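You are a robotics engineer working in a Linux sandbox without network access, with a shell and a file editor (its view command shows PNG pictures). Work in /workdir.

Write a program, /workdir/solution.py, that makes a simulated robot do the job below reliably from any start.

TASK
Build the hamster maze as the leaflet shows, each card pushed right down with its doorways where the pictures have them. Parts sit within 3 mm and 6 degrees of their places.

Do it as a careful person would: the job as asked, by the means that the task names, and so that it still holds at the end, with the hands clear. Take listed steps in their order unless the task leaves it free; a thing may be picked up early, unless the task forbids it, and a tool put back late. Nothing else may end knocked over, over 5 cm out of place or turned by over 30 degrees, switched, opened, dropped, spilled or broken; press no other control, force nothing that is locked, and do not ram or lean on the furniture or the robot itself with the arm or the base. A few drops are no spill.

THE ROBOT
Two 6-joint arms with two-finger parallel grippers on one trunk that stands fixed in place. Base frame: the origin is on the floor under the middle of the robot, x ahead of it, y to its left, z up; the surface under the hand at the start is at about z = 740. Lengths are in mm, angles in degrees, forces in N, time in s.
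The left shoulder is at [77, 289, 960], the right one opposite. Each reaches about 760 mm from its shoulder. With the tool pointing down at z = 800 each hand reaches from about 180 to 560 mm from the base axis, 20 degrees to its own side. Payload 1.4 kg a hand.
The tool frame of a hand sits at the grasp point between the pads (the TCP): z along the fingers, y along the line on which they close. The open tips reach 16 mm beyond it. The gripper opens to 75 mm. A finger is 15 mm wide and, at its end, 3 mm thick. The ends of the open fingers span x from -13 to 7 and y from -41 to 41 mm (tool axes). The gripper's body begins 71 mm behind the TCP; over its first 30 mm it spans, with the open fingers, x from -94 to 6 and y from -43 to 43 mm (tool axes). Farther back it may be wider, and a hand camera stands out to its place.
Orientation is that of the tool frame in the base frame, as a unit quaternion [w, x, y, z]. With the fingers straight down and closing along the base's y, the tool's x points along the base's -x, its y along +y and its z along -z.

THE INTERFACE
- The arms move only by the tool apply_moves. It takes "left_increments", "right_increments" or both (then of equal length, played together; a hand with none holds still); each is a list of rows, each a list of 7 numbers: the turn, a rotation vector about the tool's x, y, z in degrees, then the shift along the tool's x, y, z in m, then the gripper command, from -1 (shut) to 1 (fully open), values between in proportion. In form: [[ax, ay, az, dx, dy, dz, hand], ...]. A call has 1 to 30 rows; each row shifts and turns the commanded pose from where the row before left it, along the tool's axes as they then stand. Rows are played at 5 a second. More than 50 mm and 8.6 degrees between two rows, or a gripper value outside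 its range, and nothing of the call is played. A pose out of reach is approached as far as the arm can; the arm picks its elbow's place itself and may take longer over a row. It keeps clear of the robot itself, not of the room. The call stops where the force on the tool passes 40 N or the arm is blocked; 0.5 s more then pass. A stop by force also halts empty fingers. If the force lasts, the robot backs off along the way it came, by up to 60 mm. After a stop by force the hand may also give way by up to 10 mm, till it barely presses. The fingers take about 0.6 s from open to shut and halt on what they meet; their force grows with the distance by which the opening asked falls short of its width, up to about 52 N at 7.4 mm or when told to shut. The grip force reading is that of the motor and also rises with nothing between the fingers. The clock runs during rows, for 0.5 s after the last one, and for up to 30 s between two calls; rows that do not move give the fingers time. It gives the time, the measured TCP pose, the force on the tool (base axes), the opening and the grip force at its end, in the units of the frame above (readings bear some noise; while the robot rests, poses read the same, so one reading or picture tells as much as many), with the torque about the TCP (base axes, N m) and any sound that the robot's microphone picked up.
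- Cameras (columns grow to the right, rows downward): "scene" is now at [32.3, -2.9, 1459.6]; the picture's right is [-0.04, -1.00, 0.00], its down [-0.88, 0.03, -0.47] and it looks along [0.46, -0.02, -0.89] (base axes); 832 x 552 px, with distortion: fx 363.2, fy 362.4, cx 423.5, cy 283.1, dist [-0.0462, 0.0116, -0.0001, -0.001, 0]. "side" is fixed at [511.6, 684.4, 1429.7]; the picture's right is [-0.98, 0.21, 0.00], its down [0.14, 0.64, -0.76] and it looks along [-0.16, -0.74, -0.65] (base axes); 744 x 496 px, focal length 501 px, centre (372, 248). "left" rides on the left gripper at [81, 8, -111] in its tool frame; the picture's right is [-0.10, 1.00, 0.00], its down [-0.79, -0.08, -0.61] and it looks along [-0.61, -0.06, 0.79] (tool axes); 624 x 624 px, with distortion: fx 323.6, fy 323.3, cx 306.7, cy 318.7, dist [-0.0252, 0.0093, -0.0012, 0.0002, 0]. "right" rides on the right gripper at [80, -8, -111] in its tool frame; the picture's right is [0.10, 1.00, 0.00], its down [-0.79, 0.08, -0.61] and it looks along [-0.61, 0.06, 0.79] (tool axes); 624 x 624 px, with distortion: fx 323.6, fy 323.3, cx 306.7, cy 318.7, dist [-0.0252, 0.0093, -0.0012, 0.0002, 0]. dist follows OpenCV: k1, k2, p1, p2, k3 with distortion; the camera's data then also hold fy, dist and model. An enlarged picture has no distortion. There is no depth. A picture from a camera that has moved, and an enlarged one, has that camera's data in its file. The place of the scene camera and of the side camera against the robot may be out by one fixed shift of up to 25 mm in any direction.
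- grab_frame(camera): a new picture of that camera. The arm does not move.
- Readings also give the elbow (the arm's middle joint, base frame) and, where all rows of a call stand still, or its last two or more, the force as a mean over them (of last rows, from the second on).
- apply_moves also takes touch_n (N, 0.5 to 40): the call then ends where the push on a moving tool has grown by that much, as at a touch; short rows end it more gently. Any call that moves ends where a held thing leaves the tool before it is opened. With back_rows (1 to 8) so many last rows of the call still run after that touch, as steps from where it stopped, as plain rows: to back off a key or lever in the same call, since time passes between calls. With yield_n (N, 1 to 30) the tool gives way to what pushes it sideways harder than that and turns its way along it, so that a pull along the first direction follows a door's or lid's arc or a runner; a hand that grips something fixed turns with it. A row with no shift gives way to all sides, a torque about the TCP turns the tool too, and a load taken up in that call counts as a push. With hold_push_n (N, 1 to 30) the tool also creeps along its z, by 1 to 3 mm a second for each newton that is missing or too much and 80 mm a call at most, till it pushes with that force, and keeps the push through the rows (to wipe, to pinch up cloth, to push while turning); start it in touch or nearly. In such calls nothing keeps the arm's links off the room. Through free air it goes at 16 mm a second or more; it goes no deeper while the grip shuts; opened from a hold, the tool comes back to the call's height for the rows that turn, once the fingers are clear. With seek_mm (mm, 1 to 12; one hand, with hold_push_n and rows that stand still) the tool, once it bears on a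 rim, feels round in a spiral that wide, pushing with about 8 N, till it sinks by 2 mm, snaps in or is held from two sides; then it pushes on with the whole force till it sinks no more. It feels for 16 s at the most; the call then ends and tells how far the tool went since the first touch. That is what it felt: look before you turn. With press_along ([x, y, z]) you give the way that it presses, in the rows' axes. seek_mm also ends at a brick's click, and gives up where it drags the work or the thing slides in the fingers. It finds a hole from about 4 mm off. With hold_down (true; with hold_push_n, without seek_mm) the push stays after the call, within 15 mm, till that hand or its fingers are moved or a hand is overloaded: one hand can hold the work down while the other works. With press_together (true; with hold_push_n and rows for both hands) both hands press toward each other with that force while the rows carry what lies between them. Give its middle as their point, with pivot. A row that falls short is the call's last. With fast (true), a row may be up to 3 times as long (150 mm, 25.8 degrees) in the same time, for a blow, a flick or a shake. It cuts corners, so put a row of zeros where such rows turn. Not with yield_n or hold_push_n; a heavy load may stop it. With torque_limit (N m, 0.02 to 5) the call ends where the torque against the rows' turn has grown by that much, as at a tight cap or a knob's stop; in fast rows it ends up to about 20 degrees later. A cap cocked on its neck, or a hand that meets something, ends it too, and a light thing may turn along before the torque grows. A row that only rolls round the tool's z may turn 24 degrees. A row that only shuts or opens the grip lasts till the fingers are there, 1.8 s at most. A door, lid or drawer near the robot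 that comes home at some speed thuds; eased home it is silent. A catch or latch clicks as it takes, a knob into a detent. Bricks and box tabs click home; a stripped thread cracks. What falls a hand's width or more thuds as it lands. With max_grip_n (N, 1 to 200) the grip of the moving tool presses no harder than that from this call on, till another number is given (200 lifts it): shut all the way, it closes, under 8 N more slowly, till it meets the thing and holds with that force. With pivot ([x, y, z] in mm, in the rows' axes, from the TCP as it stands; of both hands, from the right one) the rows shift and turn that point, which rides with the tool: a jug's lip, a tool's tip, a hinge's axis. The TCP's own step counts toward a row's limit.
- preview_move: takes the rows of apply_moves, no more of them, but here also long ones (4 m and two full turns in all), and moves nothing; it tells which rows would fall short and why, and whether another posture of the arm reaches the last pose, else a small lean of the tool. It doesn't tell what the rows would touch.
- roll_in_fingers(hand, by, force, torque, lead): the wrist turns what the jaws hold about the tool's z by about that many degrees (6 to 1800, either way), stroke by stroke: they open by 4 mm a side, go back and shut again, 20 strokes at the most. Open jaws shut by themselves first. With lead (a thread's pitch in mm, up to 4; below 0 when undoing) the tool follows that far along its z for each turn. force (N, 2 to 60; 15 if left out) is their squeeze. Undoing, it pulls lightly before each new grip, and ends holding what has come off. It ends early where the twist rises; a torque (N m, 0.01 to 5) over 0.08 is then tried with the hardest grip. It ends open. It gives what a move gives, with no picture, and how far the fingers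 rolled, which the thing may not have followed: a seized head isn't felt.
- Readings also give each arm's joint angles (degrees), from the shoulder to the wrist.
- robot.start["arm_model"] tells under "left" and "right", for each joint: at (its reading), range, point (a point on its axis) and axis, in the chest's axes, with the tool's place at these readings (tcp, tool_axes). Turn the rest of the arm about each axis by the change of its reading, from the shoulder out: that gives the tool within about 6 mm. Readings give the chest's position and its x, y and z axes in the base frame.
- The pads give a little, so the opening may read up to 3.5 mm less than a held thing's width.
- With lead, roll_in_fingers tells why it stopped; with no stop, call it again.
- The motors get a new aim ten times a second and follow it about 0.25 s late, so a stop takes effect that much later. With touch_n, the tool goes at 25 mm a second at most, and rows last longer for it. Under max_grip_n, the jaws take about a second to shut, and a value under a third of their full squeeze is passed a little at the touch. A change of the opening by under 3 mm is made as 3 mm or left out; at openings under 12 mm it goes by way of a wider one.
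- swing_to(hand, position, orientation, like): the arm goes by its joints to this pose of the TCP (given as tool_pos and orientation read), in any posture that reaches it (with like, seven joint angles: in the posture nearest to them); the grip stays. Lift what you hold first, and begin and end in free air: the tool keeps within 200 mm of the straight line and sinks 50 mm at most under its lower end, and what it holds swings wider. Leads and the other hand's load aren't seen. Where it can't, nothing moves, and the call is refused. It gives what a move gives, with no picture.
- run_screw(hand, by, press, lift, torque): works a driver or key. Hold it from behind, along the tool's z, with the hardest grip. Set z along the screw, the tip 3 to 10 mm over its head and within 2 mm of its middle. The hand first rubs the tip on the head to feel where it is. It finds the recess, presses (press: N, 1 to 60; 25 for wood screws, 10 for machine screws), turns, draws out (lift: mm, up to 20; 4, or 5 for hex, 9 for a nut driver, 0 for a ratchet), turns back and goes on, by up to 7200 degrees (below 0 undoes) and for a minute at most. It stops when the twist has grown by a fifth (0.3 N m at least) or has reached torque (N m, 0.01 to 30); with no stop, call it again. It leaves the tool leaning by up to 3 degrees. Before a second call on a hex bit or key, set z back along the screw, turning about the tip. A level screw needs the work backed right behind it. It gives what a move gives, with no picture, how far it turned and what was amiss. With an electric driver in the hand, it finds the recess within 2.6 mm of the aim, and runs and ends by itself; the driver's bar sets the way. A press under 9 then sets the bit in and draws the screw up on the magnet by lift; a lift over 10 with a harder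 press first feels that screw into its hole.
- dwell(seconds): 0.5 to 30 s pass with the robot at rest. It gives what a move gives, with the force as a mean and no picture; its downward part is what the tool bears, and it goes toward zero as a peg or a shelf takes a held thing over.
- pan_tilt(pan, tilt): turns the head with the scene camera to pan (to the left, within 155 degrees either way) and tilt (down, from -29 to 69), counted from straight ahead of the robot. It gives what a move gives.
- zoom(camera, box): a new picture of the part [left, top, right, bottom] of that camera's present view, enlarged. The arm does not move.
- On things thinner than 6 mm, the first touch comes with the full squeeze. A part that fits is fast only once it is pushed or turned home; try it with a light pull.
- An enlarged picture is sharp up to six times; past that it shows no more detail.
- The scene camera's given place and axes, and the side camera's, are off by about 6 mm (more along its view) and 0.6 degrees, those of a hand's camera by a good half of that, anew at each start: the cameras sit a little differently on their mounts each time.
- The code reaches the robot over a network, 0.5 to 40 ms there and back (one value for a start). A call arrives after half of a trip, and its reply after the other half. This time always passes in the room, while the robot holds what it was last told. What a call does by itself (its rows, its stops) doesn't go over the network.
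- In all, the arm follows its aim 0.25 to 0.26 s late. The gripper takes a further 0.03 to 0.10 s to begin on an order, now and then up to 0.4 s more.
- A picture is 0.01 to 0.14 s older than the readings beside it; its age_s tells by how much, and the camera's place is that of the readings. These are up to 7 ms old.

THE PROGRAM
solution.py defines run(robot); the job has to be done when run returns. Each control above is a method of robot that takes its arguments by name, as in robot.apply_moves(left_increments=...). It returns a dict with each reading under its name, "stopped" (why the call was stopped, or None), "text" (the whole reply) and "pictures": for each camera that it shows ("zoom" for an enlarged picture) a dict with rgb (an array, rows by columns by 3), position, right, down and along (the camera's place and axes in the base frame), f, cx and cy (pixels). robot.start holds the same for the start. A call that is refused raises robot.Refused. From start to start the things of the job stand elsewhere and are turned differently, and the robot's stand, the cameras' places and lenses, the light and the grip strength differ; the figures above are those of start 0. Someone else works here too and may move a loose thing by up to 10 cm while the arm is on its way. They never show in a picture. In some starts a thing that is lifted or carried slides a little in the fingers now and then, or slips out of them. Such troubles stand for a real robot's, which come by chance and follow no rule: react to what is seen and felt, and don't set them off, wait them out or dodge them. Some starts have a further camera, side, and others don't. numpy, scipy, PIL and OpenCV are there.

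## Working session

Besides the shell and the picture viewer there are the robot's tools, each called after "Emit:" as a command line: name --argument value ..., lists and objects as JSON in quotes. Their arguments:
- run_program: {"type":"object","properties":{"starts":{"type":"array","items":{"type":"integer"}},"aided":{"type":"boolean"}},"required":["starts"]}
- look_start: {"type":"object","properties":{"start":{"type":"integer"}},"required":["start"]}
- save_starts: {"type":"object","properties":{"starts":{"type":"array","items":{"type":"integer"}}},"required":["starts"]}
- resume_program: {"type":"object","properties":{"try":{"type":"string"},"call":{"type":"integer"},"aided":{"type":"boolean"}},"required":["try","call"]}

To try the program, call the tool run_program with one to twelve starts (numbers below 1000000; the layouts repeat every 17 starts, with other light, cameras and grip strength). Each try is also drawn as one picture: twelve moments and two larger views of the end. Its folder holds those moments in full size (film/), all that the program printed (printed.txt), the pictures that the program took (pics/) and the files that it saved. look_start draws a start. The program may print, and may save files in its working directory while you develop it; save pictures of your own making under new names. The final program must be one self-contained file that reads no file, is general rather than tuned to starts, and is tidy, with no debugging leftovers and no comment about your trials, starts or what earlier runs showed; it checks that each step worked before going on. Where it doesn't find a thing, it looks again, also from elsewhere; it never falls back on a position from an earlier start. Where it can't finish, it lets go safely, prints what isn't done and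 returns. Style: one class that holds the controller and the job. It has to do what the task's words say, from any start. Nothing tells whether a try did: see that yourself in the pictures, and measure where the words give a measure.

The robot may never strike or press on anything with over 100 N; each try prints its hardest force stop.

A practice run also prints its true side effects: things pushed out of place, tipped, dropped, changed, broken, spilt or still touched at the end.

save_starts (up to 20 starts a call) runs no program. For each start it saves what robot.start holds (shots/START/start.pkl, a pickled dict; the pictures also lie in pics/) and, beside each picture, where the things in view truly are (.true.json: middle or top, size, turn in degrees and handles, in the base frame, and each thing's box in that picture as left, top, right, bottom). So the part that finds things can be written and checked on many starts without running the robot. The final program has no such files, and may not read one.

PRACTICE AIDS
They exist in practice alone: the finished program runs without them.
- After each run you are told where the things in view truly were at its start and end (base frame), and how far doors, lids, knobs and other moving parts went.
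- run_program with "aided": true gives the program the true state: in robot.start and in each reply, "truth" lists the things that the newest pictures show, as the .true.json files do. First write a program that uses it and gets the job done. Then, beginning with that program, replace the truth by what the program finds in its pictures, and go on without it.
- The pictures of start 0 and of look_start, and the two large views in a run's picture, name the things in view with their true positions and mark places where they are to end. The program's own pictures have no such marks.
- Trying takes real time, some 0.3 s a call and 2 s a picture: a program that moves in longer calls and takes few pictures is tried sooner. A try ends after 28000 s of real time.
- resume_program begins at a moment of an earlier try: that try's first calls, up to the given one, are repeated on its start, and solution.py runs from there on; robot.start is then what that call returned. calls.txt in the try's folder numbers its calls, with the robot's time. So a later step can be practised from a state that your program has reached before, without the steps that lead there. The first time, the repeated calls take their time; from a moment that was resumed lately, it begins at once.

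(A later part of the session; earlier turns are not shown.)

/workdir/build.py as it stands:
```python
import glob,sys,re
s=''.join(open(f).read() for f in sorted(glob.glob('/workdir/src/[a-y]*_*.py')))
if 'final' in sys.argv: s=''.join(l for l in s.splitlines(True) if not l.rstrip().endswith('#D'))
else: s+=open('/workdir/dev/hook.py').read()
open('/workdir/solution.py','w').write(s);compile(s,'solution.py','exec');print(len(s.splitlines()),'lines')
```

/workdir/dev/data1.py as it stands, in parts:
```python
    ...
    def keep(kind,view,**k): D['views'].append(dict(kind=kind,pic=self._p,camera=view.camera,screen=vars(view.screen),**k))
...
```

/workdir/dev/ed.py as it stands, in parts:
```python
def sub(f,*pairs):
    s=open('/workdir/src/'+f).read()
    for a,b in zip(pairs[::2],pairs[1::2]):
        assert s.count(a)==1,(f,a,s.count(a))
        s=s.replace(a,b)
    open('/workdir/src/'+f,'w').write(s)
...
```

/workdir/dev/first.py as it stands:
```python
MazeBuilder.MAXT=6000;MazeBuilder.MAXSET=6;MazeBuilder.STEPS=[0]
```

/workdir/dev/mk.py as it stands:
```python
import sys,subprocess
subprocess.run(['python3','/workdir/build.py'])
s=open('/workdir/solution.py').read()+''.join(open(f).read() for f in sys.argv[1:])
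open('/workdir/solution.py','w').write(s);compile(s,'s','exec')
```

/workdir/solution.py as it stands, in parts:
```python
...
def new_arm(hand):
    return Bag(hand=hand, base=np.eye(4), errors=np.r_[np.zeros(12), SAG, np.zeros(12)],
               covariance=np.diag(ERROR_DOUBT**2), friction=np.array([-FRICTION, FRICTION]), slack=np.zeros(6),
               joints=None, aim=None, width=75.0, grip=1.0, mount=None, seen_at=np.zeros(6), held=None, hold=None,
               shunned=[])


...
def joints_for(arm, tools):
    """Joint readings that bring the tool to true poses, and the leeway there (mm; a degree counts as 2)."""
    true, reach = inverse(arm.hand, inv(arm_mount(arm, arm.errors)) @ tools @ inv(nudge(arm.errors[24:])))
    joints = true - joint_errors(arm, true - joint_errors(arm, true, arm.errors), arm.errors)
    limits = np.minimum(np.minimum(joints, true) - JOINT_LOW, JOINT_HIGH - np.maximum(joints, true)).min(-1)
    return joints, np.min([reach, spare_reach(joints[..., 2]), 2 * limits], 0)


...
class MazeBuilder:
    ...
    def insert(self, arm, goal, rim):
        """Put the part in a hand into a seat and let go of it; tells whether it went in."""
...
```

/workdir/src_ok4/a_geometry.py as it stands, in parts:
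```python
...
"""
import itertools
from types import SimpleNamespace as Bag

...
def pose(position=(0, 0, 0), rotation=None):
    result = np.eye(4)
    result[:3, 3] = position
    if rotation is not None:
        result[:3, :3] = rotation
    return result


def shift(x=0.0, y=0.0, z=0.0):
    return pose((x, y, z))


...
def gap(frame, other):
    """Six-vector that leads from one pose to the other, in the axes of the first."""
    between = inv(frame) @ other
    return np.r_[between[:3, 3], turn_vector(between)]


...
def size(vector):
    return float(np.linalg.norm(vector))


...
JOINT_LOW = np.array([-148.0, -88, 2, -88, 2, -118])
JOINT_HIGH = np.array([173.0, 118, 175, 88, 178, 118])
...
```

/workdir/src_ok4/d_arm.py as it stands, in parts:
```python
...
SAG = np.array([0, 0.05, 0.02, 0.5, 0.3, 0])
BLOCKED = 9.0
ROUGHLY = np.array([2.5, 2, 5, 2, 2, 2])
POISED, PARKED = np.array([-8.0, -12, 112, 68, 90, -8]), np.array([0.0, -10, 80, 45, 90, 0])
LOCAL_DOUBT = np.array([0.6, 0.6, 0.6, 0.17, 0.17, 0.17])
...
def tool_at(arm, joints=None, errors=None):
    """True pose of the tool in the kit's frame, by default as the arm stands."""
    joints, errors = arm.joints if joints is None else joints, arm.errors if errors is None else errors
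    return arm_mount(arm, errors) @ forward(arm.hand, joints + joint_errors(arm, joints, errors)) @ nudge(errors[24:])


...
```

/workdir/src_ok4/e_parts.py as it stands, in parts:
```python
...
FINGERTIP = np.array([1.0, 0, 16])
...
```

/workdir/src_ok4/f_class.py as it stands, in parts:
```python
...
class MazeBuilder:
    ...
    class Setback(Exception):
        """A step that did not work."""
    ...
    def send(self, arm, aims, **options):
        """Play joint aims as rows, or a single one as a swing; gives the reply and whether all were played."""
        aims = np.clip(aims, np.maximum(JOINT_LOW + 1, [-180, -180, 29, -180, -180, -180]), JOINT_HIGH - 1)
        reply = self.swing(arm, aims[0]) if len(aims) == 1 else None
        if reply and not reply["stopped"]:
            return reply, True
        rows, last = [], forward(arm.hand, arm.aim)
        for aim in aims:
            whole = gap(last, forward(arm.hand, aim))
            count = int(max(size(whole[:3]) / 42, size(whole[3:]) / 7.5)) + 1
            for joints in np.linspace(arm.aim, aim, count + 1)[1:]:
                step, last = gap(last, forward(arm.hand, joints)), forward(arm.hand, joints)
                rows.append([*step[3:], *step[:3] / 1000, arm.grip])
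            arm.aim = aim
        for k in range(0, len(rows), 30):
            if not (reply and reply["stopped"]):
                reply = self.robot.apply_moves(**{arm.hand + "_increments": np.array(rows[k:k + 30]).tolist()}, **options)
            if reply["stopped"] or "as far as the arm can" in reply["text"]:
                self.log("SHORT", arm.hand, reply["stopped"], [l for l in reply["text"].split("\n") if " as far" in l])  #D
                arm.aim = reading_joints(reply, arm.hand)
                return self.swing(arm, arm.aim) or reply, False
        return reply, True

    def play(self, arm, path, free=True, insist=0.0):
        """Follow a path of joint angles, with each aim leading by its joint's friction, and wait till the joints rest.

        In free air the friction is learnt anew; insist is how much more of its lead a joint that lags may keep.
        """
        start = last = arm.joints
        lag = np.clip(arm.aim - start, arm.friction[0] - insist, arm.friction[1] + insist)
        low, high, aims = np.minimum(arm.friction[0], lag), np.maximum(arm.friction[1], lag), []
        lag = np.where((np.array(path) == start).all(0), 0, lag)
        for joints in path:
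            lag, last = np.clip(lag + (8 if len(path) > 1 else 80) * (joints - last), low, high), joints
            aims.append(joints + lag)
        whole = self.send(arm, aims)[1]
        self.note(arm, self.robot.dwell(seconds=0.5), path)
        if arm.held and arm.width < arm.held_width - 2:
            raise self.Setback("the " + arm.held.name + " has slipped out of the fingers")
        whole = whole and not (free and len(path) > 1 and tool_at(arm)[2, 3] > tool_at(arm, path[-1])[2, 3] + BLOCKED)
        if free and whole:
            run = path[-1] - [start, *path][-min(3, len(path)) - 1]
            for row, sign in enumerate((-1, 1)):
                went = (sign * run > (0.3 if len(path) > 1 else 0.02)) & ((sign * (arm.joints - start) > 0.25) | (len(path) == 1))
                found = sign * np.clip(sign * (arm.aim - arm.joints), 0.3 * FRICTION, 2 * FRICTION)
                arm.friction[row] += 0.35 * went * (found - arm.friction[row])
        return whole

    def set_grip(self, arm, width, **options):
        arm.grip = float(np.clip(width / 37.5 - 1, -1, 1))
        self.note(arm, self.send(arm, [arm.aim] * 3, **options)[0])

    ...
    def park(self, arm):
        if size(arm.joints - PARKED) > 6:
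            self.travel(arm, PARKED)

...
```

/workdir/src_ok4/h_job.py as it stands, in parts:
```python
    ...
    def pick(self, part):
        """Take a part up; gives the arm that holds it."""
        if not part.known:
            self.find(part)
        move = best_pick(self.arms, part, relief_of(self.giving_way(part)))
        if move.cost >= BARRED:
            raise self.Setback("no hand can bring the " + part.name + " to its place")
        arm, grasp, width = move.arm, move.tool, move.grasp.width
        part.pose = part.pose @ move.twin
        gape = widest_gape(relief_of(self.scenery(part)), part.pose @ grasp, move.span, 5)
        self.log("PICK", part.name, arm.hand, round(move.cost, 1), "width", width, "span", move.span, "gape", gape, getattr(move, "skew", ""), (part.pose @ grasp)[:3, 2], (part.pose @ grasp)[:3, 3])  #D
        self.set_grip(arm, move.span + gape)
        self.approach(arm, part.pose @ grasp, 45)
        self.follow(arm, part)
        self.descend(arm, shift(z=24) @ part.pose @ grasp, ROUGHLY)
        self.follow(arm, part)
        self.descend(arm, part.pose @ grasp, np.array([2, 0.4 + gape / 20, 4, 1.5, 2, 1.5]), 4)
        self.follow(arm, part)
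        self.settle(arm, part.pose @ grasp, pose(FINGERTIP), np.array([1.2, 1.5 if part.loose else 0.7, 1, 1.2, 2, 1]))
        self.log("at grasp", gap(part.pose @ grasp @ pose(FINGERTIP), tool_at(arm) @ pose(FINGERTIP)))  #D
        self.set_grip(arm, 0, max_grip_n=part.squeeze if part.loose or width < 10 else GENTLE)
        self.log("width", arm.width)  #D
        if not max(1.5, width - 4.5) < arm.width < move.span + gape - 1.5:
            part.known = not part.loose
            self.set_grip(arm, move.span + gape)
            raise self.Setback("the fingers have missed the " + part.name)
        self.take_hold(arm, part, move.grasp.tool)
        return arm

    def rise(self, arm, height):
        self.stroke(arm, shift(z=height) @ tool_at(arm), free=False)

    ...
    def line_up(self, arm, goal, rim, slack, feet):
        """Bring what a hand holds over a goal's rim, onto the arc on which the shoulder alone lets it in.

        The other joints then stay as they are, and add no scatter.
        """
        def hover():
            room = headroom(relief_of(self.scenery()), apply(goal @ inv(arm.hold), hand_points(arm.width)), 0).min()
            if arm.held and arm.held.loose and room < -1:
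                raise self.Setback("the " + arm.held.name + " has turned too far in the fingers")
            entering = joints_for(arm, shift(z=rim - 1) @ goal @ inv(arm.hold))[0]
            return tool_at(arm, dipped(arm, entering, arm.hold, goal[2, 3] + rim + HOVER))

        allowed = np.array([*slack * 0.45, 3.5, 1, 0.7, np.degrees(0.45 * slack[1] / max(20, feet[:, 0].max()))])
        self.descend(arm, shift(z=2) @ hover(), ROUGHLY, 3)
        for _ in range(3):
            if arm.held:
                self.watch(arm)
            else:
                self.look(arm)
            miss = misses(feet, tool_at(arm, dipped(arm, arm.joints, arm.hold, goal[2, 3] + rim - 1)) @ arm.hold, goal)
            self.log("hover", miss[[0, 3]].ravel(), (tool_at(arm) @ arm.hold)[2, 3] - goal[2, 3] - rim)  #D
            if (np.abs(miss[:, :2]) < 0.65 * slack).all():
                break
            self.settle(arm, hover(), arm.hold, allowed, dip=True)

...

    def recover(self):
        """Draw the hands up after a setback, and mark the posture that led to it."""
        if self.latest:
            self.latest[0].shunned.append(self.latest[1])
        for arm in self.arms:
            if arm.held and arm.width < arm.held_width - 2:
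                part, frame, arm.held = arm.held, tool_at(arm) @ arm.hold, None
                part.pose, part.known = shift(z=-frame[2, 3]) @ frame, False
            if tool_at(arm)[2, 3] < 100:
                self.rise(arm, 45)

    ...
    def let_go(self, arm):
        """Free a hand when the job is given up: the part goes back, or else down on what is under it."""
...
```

```bash
cd /workdir; cat dev/ed.py; cat > /tmp/e1.py <<'E'
exec(open('dev/ed.py').read())
sub('a_geometry.py','import itertools\n','import contextlib\nimport itertools\n')
sub('d_arm.py','BLOCKED = 9.0\n','BLOCKED = 9.0\nSTRAIGHTEST, FOLDING = 30.5, np.array([0, -0.49, 1, -0.51, 0, 0])\n')
sub('f_class.py',
'''        aims = np.clip(aims, np.maximum(JOINT_LOW + 1, [-180, -180, 29, -180, -180, -180]), JOINT_HIGH - 1)
''','''        aims = np.clip(aims, np.maximum(JOINT_LOW + 1, [-180, -180, STRAIGHTEST - 1.5, -180, -180, -180]), JOINT_HIGH - 1)
''',
'''        In free air the friction is learnt anew; insist is how much more of its lead a joint that lags may keep.
        """
        start = last = arm.joints
''','''        What lies beyond the arm's reach is drawn toward the shoulder. In free air the friction is learnt anew;
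        insist is how much more of its lead a joint that lags may keep.
        """
        start = last = arm.joints
        path = [joints + max(0, min(STRAIGHTEST, start[2]) - joints[2]) * FOLDING for joints in path]
''',
'''            raise self.Setback("the " + arm.held.name + " has slipped out of the fingers")
''','''            part, frame, arm.held = arm.held, tool_at(arm) @ arm.hold, None
            part.pose, part.known = shift(z=-frame[2, 3]) @ frame, False
            raise self.Setback("the " + part.name + " has slipped out of the fingers")
''')
sub('h_job.py',
'''        self.set_grip(arm, 0, max_grip_n=part.squeeze''','''        if size(gap(part.pose @ grasp @ pose(FINGERTIP), tool_at(arm) @ pose(FINGERTIP))[:3]) > 8:
            raise self.Setback("the fingers do not get to the " + part.name)
        self.set_grip(arm, 0, max_grip_n=part.squeeze''',
'''    def recover(self):
''','''    def draw_up(self, arm):
        """Lift a hand that is down among the things, whether or not its load stays with it."""
        if tool_at(arm)[2, 3] < 100:
            with contextlib.suppress(*self.troubles):
                self.rise(arm, 45)

    def recover(self):
''',
'''            if arm.held and arm.width < arm.held_width - 2:
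                part, frame, arm.held = arm.held, tool_at(arm) @ arm.hold, None
                part.pose, part.known = shift(z=-frame[2, 3]) @ frame, False
            if tool_at(arm)[2, 3] < 100:
                self.rise(arm, 45)
''','''            self.draw_up(arm)
''',
'''            try:
                if arm.held:
                    self.let_go(arm)
                self.park(arm)
''','''            if arm.held:
                with contextlib.suppress(*self.troubles):
                    self.let_go(arm)
            self.draw_up(arm)
            try:
                self.park(arm)
''')
E
python3 /tmp/e1.py; diff -r src_ok4 src
```

```text
def sub(f,*pairs):
    s=open('/workdir/src/'+f).read()
    for a,b in zip(pairs[::2],pairs[1::2]):
        assert s.count(a)==1,(f,a,s.count(a))
        s=s.replace(a,b)
    open('/workdir/src/'+f,'w').write(s)
def cut(f,a,b,new):
    s=open('/workdir/src/'+f).read();i=s.index(a);j=s.index(b,i) if b else len(s);open('/workdir/src/'+f,'w').write(s[:i]+new+s[j:])
diff -r src_ok4/a_geometry.py src/a_geometry.py
7a8
> import contextlib
diff -r src_ok4/d_arm.py src/d_arm.py
9a10
> STRAIGHTEST, FOLDING = 30.5, np.array([0, -0.49, 1, -0.51, 0, 0])
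diff -r src_ok4/f_class.py src/f_class.py
46c46
<         aims = np.clip(aims, np.maximum(JOINT_LOW + 1, [-180, -180, 29, -180, -180, -180]), JOINT_HIGH - 1)
---
>         aims = np.clip(aims, np.maximum(JOINT_LOW + 1, [-180, -180, STRAIGHTEST - 1.5, -180, -180, -180]), JOINT_HIGH - 1)
70c70,71
<         In free air the friction is learnt anew; insist is how much more of its lead a joint that lags may keep.
---
>         What lies beyond the arm's reach is drawn toward the shoulder. In free air the friction is learnt anew;
>         insist is how much more of its lead a joint that lags may keep.
72a74
>         path = [joints + max(0, min(STRAIGHTEST, start[2]) - joints[2]) * FOLDING for joints in path]
82c84,86
<             raise self.Setback("the " + arm.held.name + " has slipped out of the fingers")
---
>             part, frame, arm.held = arm.held, tool_at(arm) @ arm.hold, None
>             part.pose, part.known = shift(z=-frame[2, 3]) @ frame, False
>             raise self.Setback("the " + part.name + " has slipped out of the fingers")
diff -r src_ok4/h_job.py src/h_job.py
33a34,35
>         if size(gap(part.pose @ grasp @ pose(FINGERTIP), tool_at(arm) @ pose(FINGERTIP))[:3]) > 8:
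>             raise self.Setback("the fingers do not get to the " + part.name)
238a241,246
>     def draw_up(self, arm):
>         """Lift a hand that is down among the things, whether or not its load stays with it."""
>         if tool_at(arm)[2, 3] < 100:
>             with contextlib.suppress(*self.troubles):
>                 self.rise(arm, 45)
> 
244,248c252
<             if arm.held and arm.width < arm.held_width - 2:
<                 part, frame, arm.held = arm.held, tool_at(arm) @ arm.hold, None
<                 part.pose, part.known = shift(z=-frame[2, 3]) @ frame, False
<             if tool_at(arm)[2, 3] < 100:
<                 self.rise(arm, 45)
---
>             self.draw_up(arm)
298,299c302,303
<             try:
<                 if arm.held:
---
>             if arm.held:
>                 with contextlib.suppress(*self.troubles):
300a305,306
>             self.draw_up(arm)
>             try:
```

```bash
cd /workdir; python3 build.py final; cat > /tmp/t.py <<'E'
import numpy as np,sys
sys.path.insert(0,'/workdir')
import solution as S
np.set_printoptions(precision=1,suppress=True,linewidth=200)
arm=S.new_arm('left');arm.joints=np.array([20.9,74.4,30.9,41.3,112,29.])
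t=S.tool_at(arm);print(t[:3,3])
hs=np.linspace(0,45,10)[1:]
path,lee=S.joints_for(arm,np.array([S.shift(z=z)@t for z in hs]))
for j,l in zip(path,lee):
    old=np.clip(j,[-180,-180,29,-180,-180,-180],180)
    new=j+max(0,min(S.STRAIGHTEST,arm.joints[2])-j[2])*S.FOLDING
    print(round(l,1),S.tool_at(arm,old)[:3,3]-t[:3,3],S.tool_at(arm,new)[:3,3]-t[:3,3],S.gap(t,S.tool_at(arm,new))[3:])
E
python3 /tmp/t.py; python3 dev/mk.py dev/first.py
```

```text
2012 lines
[654.6 118.3 796.9]
5.2 [-0.  0.  5.] [-0.3  0.1  5. ] [ 0. -0. -0.]
4.5 [-0.   0.   9.9] [-0.9  0.3  9.9] [ 0. -0. -0.]
3.9 [-4.2  1.6  7.9] [-1.5  0.6 14.8] [ 0. -0. -0.]
3.1 [-9.1  3.5  4.8] [-2.2  0.8 19.7] [ 0. -0. -0.]
2.4 [-14.8   5.7   0.2] [-2.9  1.1 24.6] [ 0. -0. -0.]
1.6 [-22.    8.4  -6.6] [-3.7  1.4 29.5] [ 0. -0. -0.]
0.7 [-32.1  12.3 -17.6] [-4.5  1.7 34.3] [ 0. -0. -0.]
-0.2 [-53.6  20.4 -43.9] [-5.3  2.  39.2] [ 0. -0. -0.]
-1.2 [-53.8  20.5 -39.1] [-6.2  2.4 44. ] [ 0. -0. -0.]
2100 lines
```

Emit:
run_program --starts '[264,281,298,315,332,349]' --aided true

```text
start 264: the program ran to its end; ended at 694 s after 355 calls; force stops 0; side effects: none; picture: runs/052_start264/film.png
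truly, at the start (base frame, mm): striped hurdle middle [461.0, 237.0, 766.0], turned 175.0 degrees; striped hurdle middle [646.0, 127.0, 766.0], turned 180.0 degrees; purple treat cup middle [495.0, 374.0, 751.0], turned 180.0 degrees; blue maze card middle [538.0, 150.0, 785.0], turned 0.0 degrees; yellow maze card middle [538.0, 212.0, 785.0], turned 0.0 degrees; pink maze card middle [558.0, -272.0, 785.0], turned 0.0 degrees; white maze card middle [558.0, -324.0, 785.0], turned 0.0 degrees; orange maze card middle [558.0, -220.0, 785.0], turned 0.0 degrees; green start gate middle [598.0, -385.0, 795.0], turned -90.0 degrees; red goal gate middle [523.0, -385.0, 795.0], turned -90.0 degrees; black maze flag middle [623.0, 287.0, 814.0], turned -90.0 degrees
truly, at the end (base frame, mm): striped hurdle middle [524.0, 54.0, 772.0], turned -90.0 degrees; striped hurdle middle [523.0, -132.0, 772.0], turned -90.0 degrees; purple treat cup middle [586.0, -134.0, 774.0], turned -157.0 degrees; blue maze card middle [538.0, 150.0, 785.0], turned 0.0 degrees; yellow maze card middle [538.0, 212.0, 785.0], turned 0.0 degrees; pink maze card middle [558.0, -272.0, 785.0], turned 0.0 degrees; white maze card middle [558.0, -324.0, 785.0], turned 0.0 degrees; orange maze card middle [558.0, -220.0, 785.0], turned 0.0 degrees; green start gate middle [598.0, -385.0, 795.0], turned -90.0 degrees; red goal gate middle [523.0, -385.0, 795.0], turned -90.0 degrees; black maze flag middle [623.0, 287.0, 814.0], turned -90.0 degrees
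Not in place: blue card, yellow card, pink card, white card, orange card, green gate, red gate, flag
real 905 cpu 190 {'apply_moves': 373, 'dwell': 104, 'grab_frame': 70, 'pan_tilt': 6, 'zoom': 47, 'swing_to': 27}

start 281: the program ran to its end; ended at 618 s after 329 calls; force stops 0; side effects: none; picture: runs/052_start281/film.png
truly, at the start (base frame, mm): striped hurdle middle [461.0, 237.0, 766.0], turned 175.0 degrees; striped hurdle middle [646.0, 127.0, 766.0], turned 180.0 degrees; purple treat cup middle [495.0, 374.0, 751.0], turned 180.0 degrees; blue maze card middle [538.0, 150.0, 785.0], turned 0.0 degrees; yellow maze card middle [538.0, 212.0, 785.0], turned 0.0 degrees; pink maze card middle [558.0, -272.0, 785.0], turned 0.0 degrees; white maze card middle [558.0, -324.0, 785.0], turned 0.0 degrees; orange maze card middle [558.0, -220.0, 785.0], turned 0.0 degrees; green start gate middle [598.0, -385.0, 795.0], turned -90.0 degrees; red goal gate middle [523.0, -385.0, 795.0], turned -90.0 degrees; black maze flag middle [623.0, 287.0, 814.0], turned -90.0 degrees
truly, at the end (base frame, mm): striped hurdle middle [524.0, -133.0, 772.0], turned 90.0 degrees; striped hurdle middle [523.0, 53.0, 772.0], turned 90.0 degrees; purple treat cup middle [586.0, -134.0, 774.0], turned 61.0 degrees; blue maze card middle [538.0, 150.0, 785.0], turned 0.0 degrees; yellow maze card middle [538.0, 212.0, 785.0], turned 0.0 degrees; pink maze card middle [558.0, -272.0, 785.0], turned 0.0 degrees; white maze card middle [558.0, -324.0, 785.0], turned 0.0 degrees; orange maze card middle [558.0, -220.0, 785.0], turned 0.0 degrees; green start gate middle [598.0, -385.0, 795.0], turned -90.0 degrees; red goal gate middle [523.0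, -385.0, 795.0], turned -90.0 degrees; black maze flag middle [623.0, 287.0, 814.0], turned -90.0 degrees
Trying anew, as the purple cup has turned too far in the fingers
Not in place: blue card, yellow card, pink card, white card, orange card, green gate, red gate, flag
real 854 cpu 158 {'apply_moves': 376, 'dwell': 104, 'grab_frame': 65, 'pan_tilt': 4, 'zoom': 37, 'swing_to': 22}

start 298: the program ran to its end; ended at 672 s after 384 calls; force stops 0; side effects: none; picture: runs/052_start298/film.png
truly, at the start (base frame, mm): striped hurdle middle [461.0, 237.0, 766.0], turned 175.0 degrees; striped hurdle middle [646.0, 127.0, 766.0], turned 180.0 degrees; purple treat cup middle [495.0, 374.0, 751.0], turned 180.0 degrees; blue maze card middle [538.0, 150.0, 785.0], turned 0.0 degrees; yellow maze card middle [538.0, 212.0, 785.0], turned 0.0 degrees; pink maze card middle [558.0, -272.0, 785.0], turned 0.0 degrees; white maze card middle [558.0, -324.0, 785.0], turned 0.0 degrees; orange maze card middle [558.0, -220.0, 785.0], turned 0.0 degrees; green start gate middle [598.0, -385.0, 795.0], turned -90.0 degrees; red goal gate middle [523.0, -385.0, 795.0], turned -90.0 degrees; black maze flag middle [623.0, 287.0, 814.0], turned -90.0 degrees
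truly, at the end (base frame, mm): striped hurdle middle [523.0, 53.0, 772.0], turned 90.0 degrees; striped hurdle middle [523.0, -133.0, 772.0], turned -90.0 degrees; purple treat cup middle [586.0, -134.0, 774.0], turned -162.0 degrees; blue maze card middle [538.0, 150.0, 785.0], turned 0.0 degrees; yellow maze card middle [538.0, 212.0, 785.0], turned 0.0 degrees; pink maze card middle [558.0, -272.0, 785.0], turned 0.0 degrees; white maze card middle [558.0, -324.0, 785.0], turned 0.0 degrees; orange maze card middle [558.0, -220.0, 785.0], turned 0.0 degrees; green start gate middle [598.0, -385.0, 795.0], turned -90.0 degrees; red goal gate middle [523.0, -385.0, 795.0], turned -90.0 degrees; black maze flag middle [623.0, 287.0, 814.0], turned -90.0 degrees
Not in place: blue card, yellow card, pink card, white card, orange card, green gate, red gate, flag
real 923 cpu 173 {'apply_moves': 379, 'dwell': 122, 'grab_frame': 78, 'pan_tilt': 4, 'zoom': 44, 'swing_to': 33}

start 315: the program ran to its end; ended at 731 s after 418 calls; force stops 0; side effects: none; picture: runs/052_start315/film.png
truly, at the start (base frame, mm): striped hurdle middle [461.0, 237.0, 766.0], turned 175.0 degrees; striped hurdle middle [646.0, 127.0, 766.0], turned 180.0 degrees; purple treat cup middle [495.0, 374.0, 751.0], turned 180.0 degrees; blue maze card middle [538.0, 150.0, 785.0], turned 0.0 degrees; yellow maze card middle [538.0, 212.0, 785.0], turned 0.0 degrees; pink maze card middle [558.0, -272.0, 785.0], turned 0.0 degrees; white maze card middle [558.0, -324.0, 785.0], turned 0.0 degrees; orange maze card middle [558.0, -220.0, 785.0], turned 0.0 degrees; green start gate middle [598.0, -385.0, 795.0], turned -90.0 degrees; red goal gate middle [523.0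, -385.0, 795.0], turned -90.0 degrees; black maze flag middle [623.0, 287.0, 814.0], turned -90.0 degrees
truly, at the end (base frame, mm): striped hurdle middle [523.0, -134.0, 772.0], turned 89.0 degrees; striped hurdle middle [523.0, 53.0, 772.0], turned 90.0 degrees; purple treat cup middle [584.0, -134.0, 774.0], turned -135.0 degrees; blue maze card middle [538.0, 150.0, 785.0], turned 0.0 degrees; yellow maze card middle [538.0, 212.0, 785.0], turned 0.0 degrees; pink maze card middle [558.0, -272.0, 785.0], turned 0.0 degrees; white maze card middle [558.0, -324.0, 785.0], turned 0.0 degrees; orange maze card middle [558.0, -220.0, 785.0], turned 0.0 degrees; green start gate middle [598.0, -385.0, 795.0], turned -90.0 degrees; red goal gate middle [523.0, -385.0, 795.0], turned -90.0 degrees; black maze flag middle [623.0, 287.0, 814.0], turned -90.0 degrees
Not in place: blue card, yellow card, pink card, white card, orange card, green gate, red gate, flag
real 1010 cpu 201 {'apply_moves': 405, 'dwell': 140, 'grab_frame': 74, 'pan_tilt': 10, 'zoom': 46, 'swing_to': 40}

start 332: the program ran to its end; ended at 912 s after 484 calls; force stops 0; side effects: none; picture: runs/052_start332/film.png
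truly, at the start (base frame, mm): striped hurdle middle [461.0, 237.0, 766.0], turned 175.0 degrees; striped hurdle middle [646.0, 127.0, 766.0], turned 180.0 degrees; purple treat cup middle [495.0, 374.0, 751.0], turned 180.0 degrees; blue maze card middle [538.0, 150.0, 785.0], turned 0.0 degrees; yellow maze card middle [538.0, 212.0, 785.0], turned 0.0 degrees; pink maze card middle [558.0, -272.0, 785.0], turned 0.0 degrees; white maze card middle [558.0, -324.0, 785.0], turned 0.0 degrees; orange maze card middle [558.0, -220.0, 785.0], turned 0.0 degrees; green start gate middle [598.0, -385.0, 795.0], turned -90.0 degrees; red goal gate middle [523.0, -385.0, 795.0], turned -90.0 degrees; black maze flag middle [623.0, 287.0, 814.0], turned -90.0 degrees; maze base middle [523.0, -40.0, 788.0], turned -90.0 degrees; hamster maze kit board middle [523.0, -40.0, 758.0], turned -90.0 degrees
truly, at the end (base frame, mm): striped hurdle middle [522.0, 53.0, 772.0], turned 91.0 degrees; striped hurdle middle [523.0, -133.0, 772.0], turned -90.0 degrees; purple treat cup middle [585.0, -134.0, 774.0], turned 66.0 degrees; blue maze card middle [538.0, 150.0, 785.0], turned 0.0 degrees; yellow maze card middle [538.0, 212.0, 785.0], turned 0.0 degrees; pink maze card middle [558.0, -272.0, 785.0], turned 0.0 degrees; white maze card middle [558.0, -324.0, 785.0], turned 0.0 degrees; orange maze card middle [558.0, -220.0, 785.0], turned 0.0 degrees; green start gate middle [598.0, -385.0, 795.0], turned -90.0 degrees; red goal gate middle [523.0, -385.0, 795.0], turned -90.0 degrees; black maze flag middle [623.0, 287.0, 814.0], turned -90.0 degrees
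Trying anew, as the purple cup has turned too far in the fingers
Trying anew, as the fingers have missed the right hurdle
Not in place: blue card, yellow card, pink card, white card, orange card, green gate, red gate, flag
real 1198 cpu 262 {'apply_moves': 468, 'dwell': 155, 'grab_frame': 80, 'pan_tilt': 6, 'zoom': 66, 'swing_to': 61}

start 349: the program ran to its end; ended at 657 s after 349 calls; force stops 0; side effects: none; picture: runs/052_start349/film.png
truly, at the start (base frame, mm): striped hurdle middle [461.0, 237.0, 766.0], turned 175.0 degrees; striped hurdle middle [646.0, 127.0, 766.0], turned 180.0 degrees; purple treat cup middle [495.0, 374.0, 751.0], turned 180.0 degrees; blue maze card middle [538.0, 150.0, 785.0], turned 0.0 degrees; yellow maze card middle [538.0, 212.0, 785.0], turned 0.0 degrees; pink maze card middle [558.0, -272.0, 785.0], turned 0.0 degrees; white maze card middle [558.0, -324.0, 785.0], turned 0.0 degrees; orange maze card middle [558.0, -220.0, 785.0], turned 0.0 degrees; green start gate middle [598.0, -385.0, 795.0], turned -90.0 degrees; red goal gate middle [523.0, -385.0, 795.0], turned -90.0 degrees; black maze flag middle [623.0, 287.0, 814.0], turned -90.0 degrees
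truly, at the end (base frame, mm): striped hurdle middle [523.0, -132.0, 772.0], turned 90.0 degrees; striped hurdle middle [523.0, 53.0, 772.0], turned 90.0 degrees; purple treat cup middle [584.0, -134.0, 774.0], turned -138.0 degrees; blue maze card middle [538.0, 150.0, 785.0], turned 0.0 degrees; yellow maze card middle [538.0, 212.0, 785.0], turned 0.0 degrees; pink maze card middle [558.0, -272.0, 785.0], turned 0.0 degrees; white maze card middle [558.0, -324.0, 785.0], turned 0.0 degrees; orange maze card middle [558.0, -220.0, 785.0], turned 0.0 degrees; green start gate middle [598.0, -385.0, 795.0], turned -90.0 degrees; red goal gate middle [523.0, -385.0, 795.0], turned -90.0 degrees; black maze flag middle [623.0, 287.0, 814.0], turned -90.0 degrees
Not in place: blue card, yellow card, pink card, white card, orange card, green gate, red gate, flag
real 882 cpu 180 {'apply_moves': 355, 'dwell': 103, 'grab_frame': 66, 'pan_tilt': 6, 'zoom': 48, 'swing_to': 36}
```

```bash
cd /workdir; for s in 264 281 298 315 332 349; do echo "== $s"; ./Q $s | cut -c1-170; ./L $s | grep "at grasp"; done
```

```text
== 264

26 purple cup left 14.5 IN True 0.43
99 right hurdle left 32.4 set set
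155 right hurdle right 8.1 IN True 0.43
242 left hurdle left 16.2 set
287 left hurdle left 8.4 IN True 0.48
 47 at grasp [-0.51 0.29 0.14 -0.29 -0.58 0.48]
 114 at grasp [-0.2 -0.82 -0.25 0.11 0.01 -0.07]
 174 at grasp [0.21 -0.26 -0.96 -0.33 0.06 0.09]
 257 at grasp [-0.03 0.12 0.41 -0.24 -0.19 0.15]
 304 at grasp [1. 0.09 0.54 -0.14 0.15 -0.2]
== 281

26 purple cup left 14.2 SLID@53
   !!  53 SETBACK the purple cup has turned too far in the fingers
 set
80 purple cup right 5.5 SLID@111 IN
   !!  133 SHORT right None ["right hand out of reach, approached as far as the arm can: row 1 (row 1: the arm can't take that pose from this posture; short
 True 0.4
148 right hurdle left 18.8 IN True 0.47
234 left hurdle left 32.4 set
276 left hurdle left 8.4 IN True 0.25
 39 at grasp [0.02 0.84 0.52 -0.36 -0.2 0.26]
 97 at grasp [-0.41 0.51 -0.07 -0.33 -0.16 0.26]
 174 at grasp [0.84 0.19 0.03 -0.02 -0.17 0.03]
 251 at grasp [0.43 -0.08 0.08 -0.04 -0.09 0.24]
 289 at grasp [0.4 0.87 0.28 0.11 -0.04 0.01]
== 298

26 purple cup left 14.2 IN True 0.53
99 right hurdle left 32.2 SLID@124 set
155 right hurdle right 7.7 set set
205 right hurdle right 5.4 IN
   !!  250 SHORT right None ["right hand out of reach, approached as far as the arm can: row 1 (row 1: the arm can't take that pose from this posture; short
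 True 0.16
272 left hurdle left 16.3 set
313 left hurdle left 8.4 IN True 0.36
 45 at grasp [0.21 0.55 -0.19 -0.04 0.55 0.07]
 116 at grasp [-0.5 0.53 -1.08 -0.02 0.15 -0.09]
 178 at grasp [0.52 0.6 0.98 -0.4 -0.08 -0.03]
 218 at grasp [-0.24 -0.22 1.47 0.01 0.26 0.04]
 287 at grasp [-0.3 -0.19 -0.35 0.03 -0.18 0.16]
 328 at grasp [0.39 -0.05 -0.95 0.01 0.07 -0.04]
== 315

26 purple cup left 14.3 set
75 purple cup right 7.3 IN
   !!  136 SHORT right None ["right hand out of reach, approached as far as the arm can: row 1 (row 1: the arm can't take that pose from this posture; short
 True 0.38
151 right hurdle left 17.6 SLID@223 SLID@223 C@223 IN True 0.47
263 left hurdle left 24.7 set
321 left hurdle left 8.5 set
358 left hurdle left 8.4 IN True 0.35
 47 at grasp [0.23 -0.72 -0.44 0.24 -0.37 0.53]
 96 at grasp [-0.29 0.54 0.46 0.51 0.27 -0.02]
 177 at grasp [-0.22 0.71 0.51 -0.19 -0.11 -0.04]
 288 at grasp [-0.01 0.83 0.06 -0.86 -0.5 0.25]
 334 at grasp [-0.89 0.1 0.3 -0.11 -0.1 0.02]
 371 at grasp [-0.12 -0.71 -0.64 0.12 0.19 -0.09]
== 332

26 purple cup left 14.5 SLID@53
   !!  53 SETBACK the purple cup has turned too far in the fingers
 set set
84 purple cup right 5.8 IN
   !!  150 SHORT right None ["right hand out of reach, approached as far as the arm can: row 1 (row 1: the arm can't take that pose from this posture; short
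 True 0.37
160 right hurdle left 32.0
   !!  191 SETBACK the fingers have missed the right hurdle

198 right hurdle left 37.9 set set
270 right hurdle right 7.2 IN
   !!  346 SHORT right None ["right hand out of reach, approached as far as the arm can: row 1 (row 1: the arm can't take that pose from this posture; short
 True 0.31
368 left hurdle left 16.3 set
407 left hurdle left 8.4 IN True 0.35
 39 at grasp [-0.82 0.33 -0.37 -0.48 -0.12 0.22]
 113 at grasp [-0.5 -0.05 0.16 -0.3 0.25 0.02]
 189 at grasp [-3.94 -0.28 -3.32 0.1 0.29 -0.08]
 229 at grasp [-0.76 2.42 -0.57 0.88 0.68 -0.23]
 307 at grasp [-0.35 -1.7 1.71 0.4 -0.26 -0.02]
 383 at grasp [-0.65 0.63 -0.04 -0.16 -0.2 -0.09]
 426 at grasp [0.05 0.36 1.17 -0.03 -0.28 -0.37]
== 349

26 purple cup left 14.4 set
73 purple cup right 7.7 IN
   !!  127 SHORT right None ["right hand out of reach, approached as far as the arm can: row 1 (row 1: the arm can't take that pose from this posture; short
 True 0.45
142 right hurdle left 18.9 IN True 0.4
210 left hurdle left 30.9 set
264 left hurdle left 8.4 IN True 0.33
 45 at grasp [-0.18 0.41 0.08 0.4 -0.69 0.]
 90 at grasp [-0.56 0.75 -0.33 -0.04 -0.53 -0.03]
 164 at grasp [0.11 -0.69 0.47 -0.07 -0.2 0.04]
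 237 at grasp [-0.28 -0.12 -0.36 -0.85 -0.53 0.17]
 281 at grasp [-0.11 -0.22 -0.88 0.4 0.36 -0.09]
```

```bash
cd /workdir; cat > /tmp/t.py <<'E'
import pickle,glob,numpy as np,re
np.set_printoptions(precision=1,suppress=True,linewidth=200)
for d in sorted(glob.glob('runs/04[3-9]_start*')+glob.glob('runs/05*_start*')):
    try: K,T=pickle.load(open(d+'/log.pkl','rb'))
    except Exception as e: continue
    for l in open(d+'/log.txt'):
        if 'SHORT' in l:
            n=int(l.split()[0]);k=next((k for k in K if k['n']>n),None)
            print(d[5:],n,l.split()[2],k and k['joints'],k and k['n'],re.findall(r'row \d+ \(.*',l)[:1] or l[:100])
E
python3 /tmp/t.py | cut -c1-250
```

```text
043_start211 67 left [ -9.4  21.6 108.6  40.4  80.1 -45.8] 69 ['row 1 (row 1: the arm can\'t take that pose from this posture; short by 0.0 mm and 3.0 degrees)"]']
043_start213 146 right [ 21.7  39.1  78.8  36.9 100.7  18.6] 148 ['row 1 (row 1: the arm can\'t take that pose from this posture; short by 0.0 mm and 4.0 degrees)"]']
043_start220 237 left [ 31.1  33.6  90.4  44.1  82.3 -29.1] 239 ['row 1 (row 1: the arm can\'t take that pose from this posture; short by 0.0 mm and 3.0 degrees)"]']
051_start247 176 right [ 21.7  38.9  79.5  36.6 100.9  18.5] 178 ['row 1 (row 1: the arm can\'t take that pose from this posture; short by 0.0 mm and 3.0 degrees)"]']
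051_start247 307 right [ 24.6  26.4  98.   30.7 102.6  21.3] 309 ['row 1 (row 1: the arm can\'t take that pose from this posture; short by 0.0 mm and 3.0 degrees)"]']
052_start281 133 right [ 21.6  39.1  78.8  37.1 100.7  18.3] 135 ['row 1 (row 1: the arm can\'t take that pose from this posture; short by 0.0 mm and 3.0 degrees)"]']
052_start298 250 right [ 24.8  26.6  98.6  30.2 102.3  21.4] 252 ['row 1 (row 1: the arm can\'t take that pose from this posture; short by 0.0 mm and 3.0 degrees)"]']
052_start315 136 right [ 21.3  39.2  78.8  37.2 100.5  18.4] 138 ['row 1 (row 1: the arm can\'t take that pose from this posture; short by 0.0 mm and 4.0 degrees)"]']
052_start332 150 right [ 21.5  38.9  79.1  36.9 100.7  18.4] 152 ['row 1 (row 1: the arm can\'t take that pose from this posture; short by 0.0 mm and 4.0 degrees)"]']
052_start332 346 right [ 25.   26.7  98.3  30.  102.5  21.5] 348 ['row 1 (row 1: the arm can\'t take that pose from this posture; short by 0.0 mm and 3.0 degrees)"]']
052_start349 127 right [ 21.5  38.9  78.7  37.1 100.5  18.5] 129 ['row 1 (row 1: the arm can\'t take that pose from this posture; short by 0.0 mm and 3.0 degrees)"]']
```

```bash
cd /workdir; grep -H "slipped out" runs/0[3-5]*/printed.txt | sed 's/printed.txt//' | cut -c1-130; echo; cat runs/049_start256/printed.txt; ls runs | wc -l
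```

```text
runs/049_start247/:Stopped, as the left hurdle has slipped out of the fingers
runs/049_start247/:The left hand is not clear, as the left hurdle has slipped out of the fingers
runs/049_start256/:Trying anew, as the left hurdle has slipped out of the fingers

Trying anew, as the left hurdle has slipped out of the fingers
Trying anew, as the left hurdle has turned too far in the fingers
The maze is built.
179
```

View /workdir/runs/049_start256/film.png

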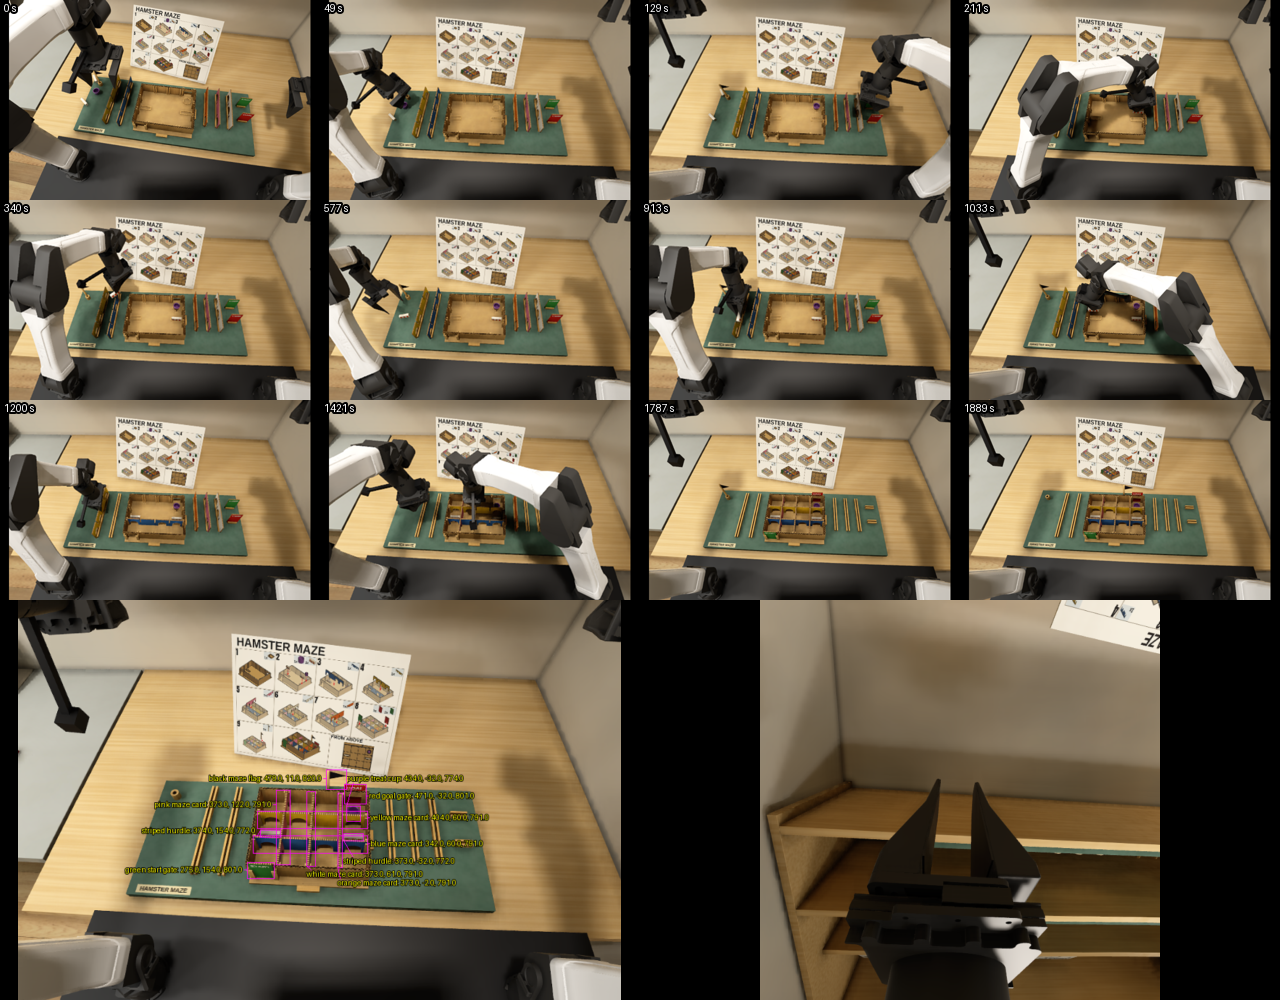

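```bash
cd /workdir; python3 build.py final; cp solution.py final_candidate_3.py; md5sum solution.py; awk 'length>130{print FILENAME": "FNR": "length}' solution.py; grep -n "#D\|self.log\|STEPS\|open(" solution.py; diff final_candidate_2.py solution.py | wc -l; python3 -m pyflakes solution.py 2>/dev/null
```

```text
2012 lines
e1d46eb552ff412e025e2e3a6033f40f  solution.py
48
```

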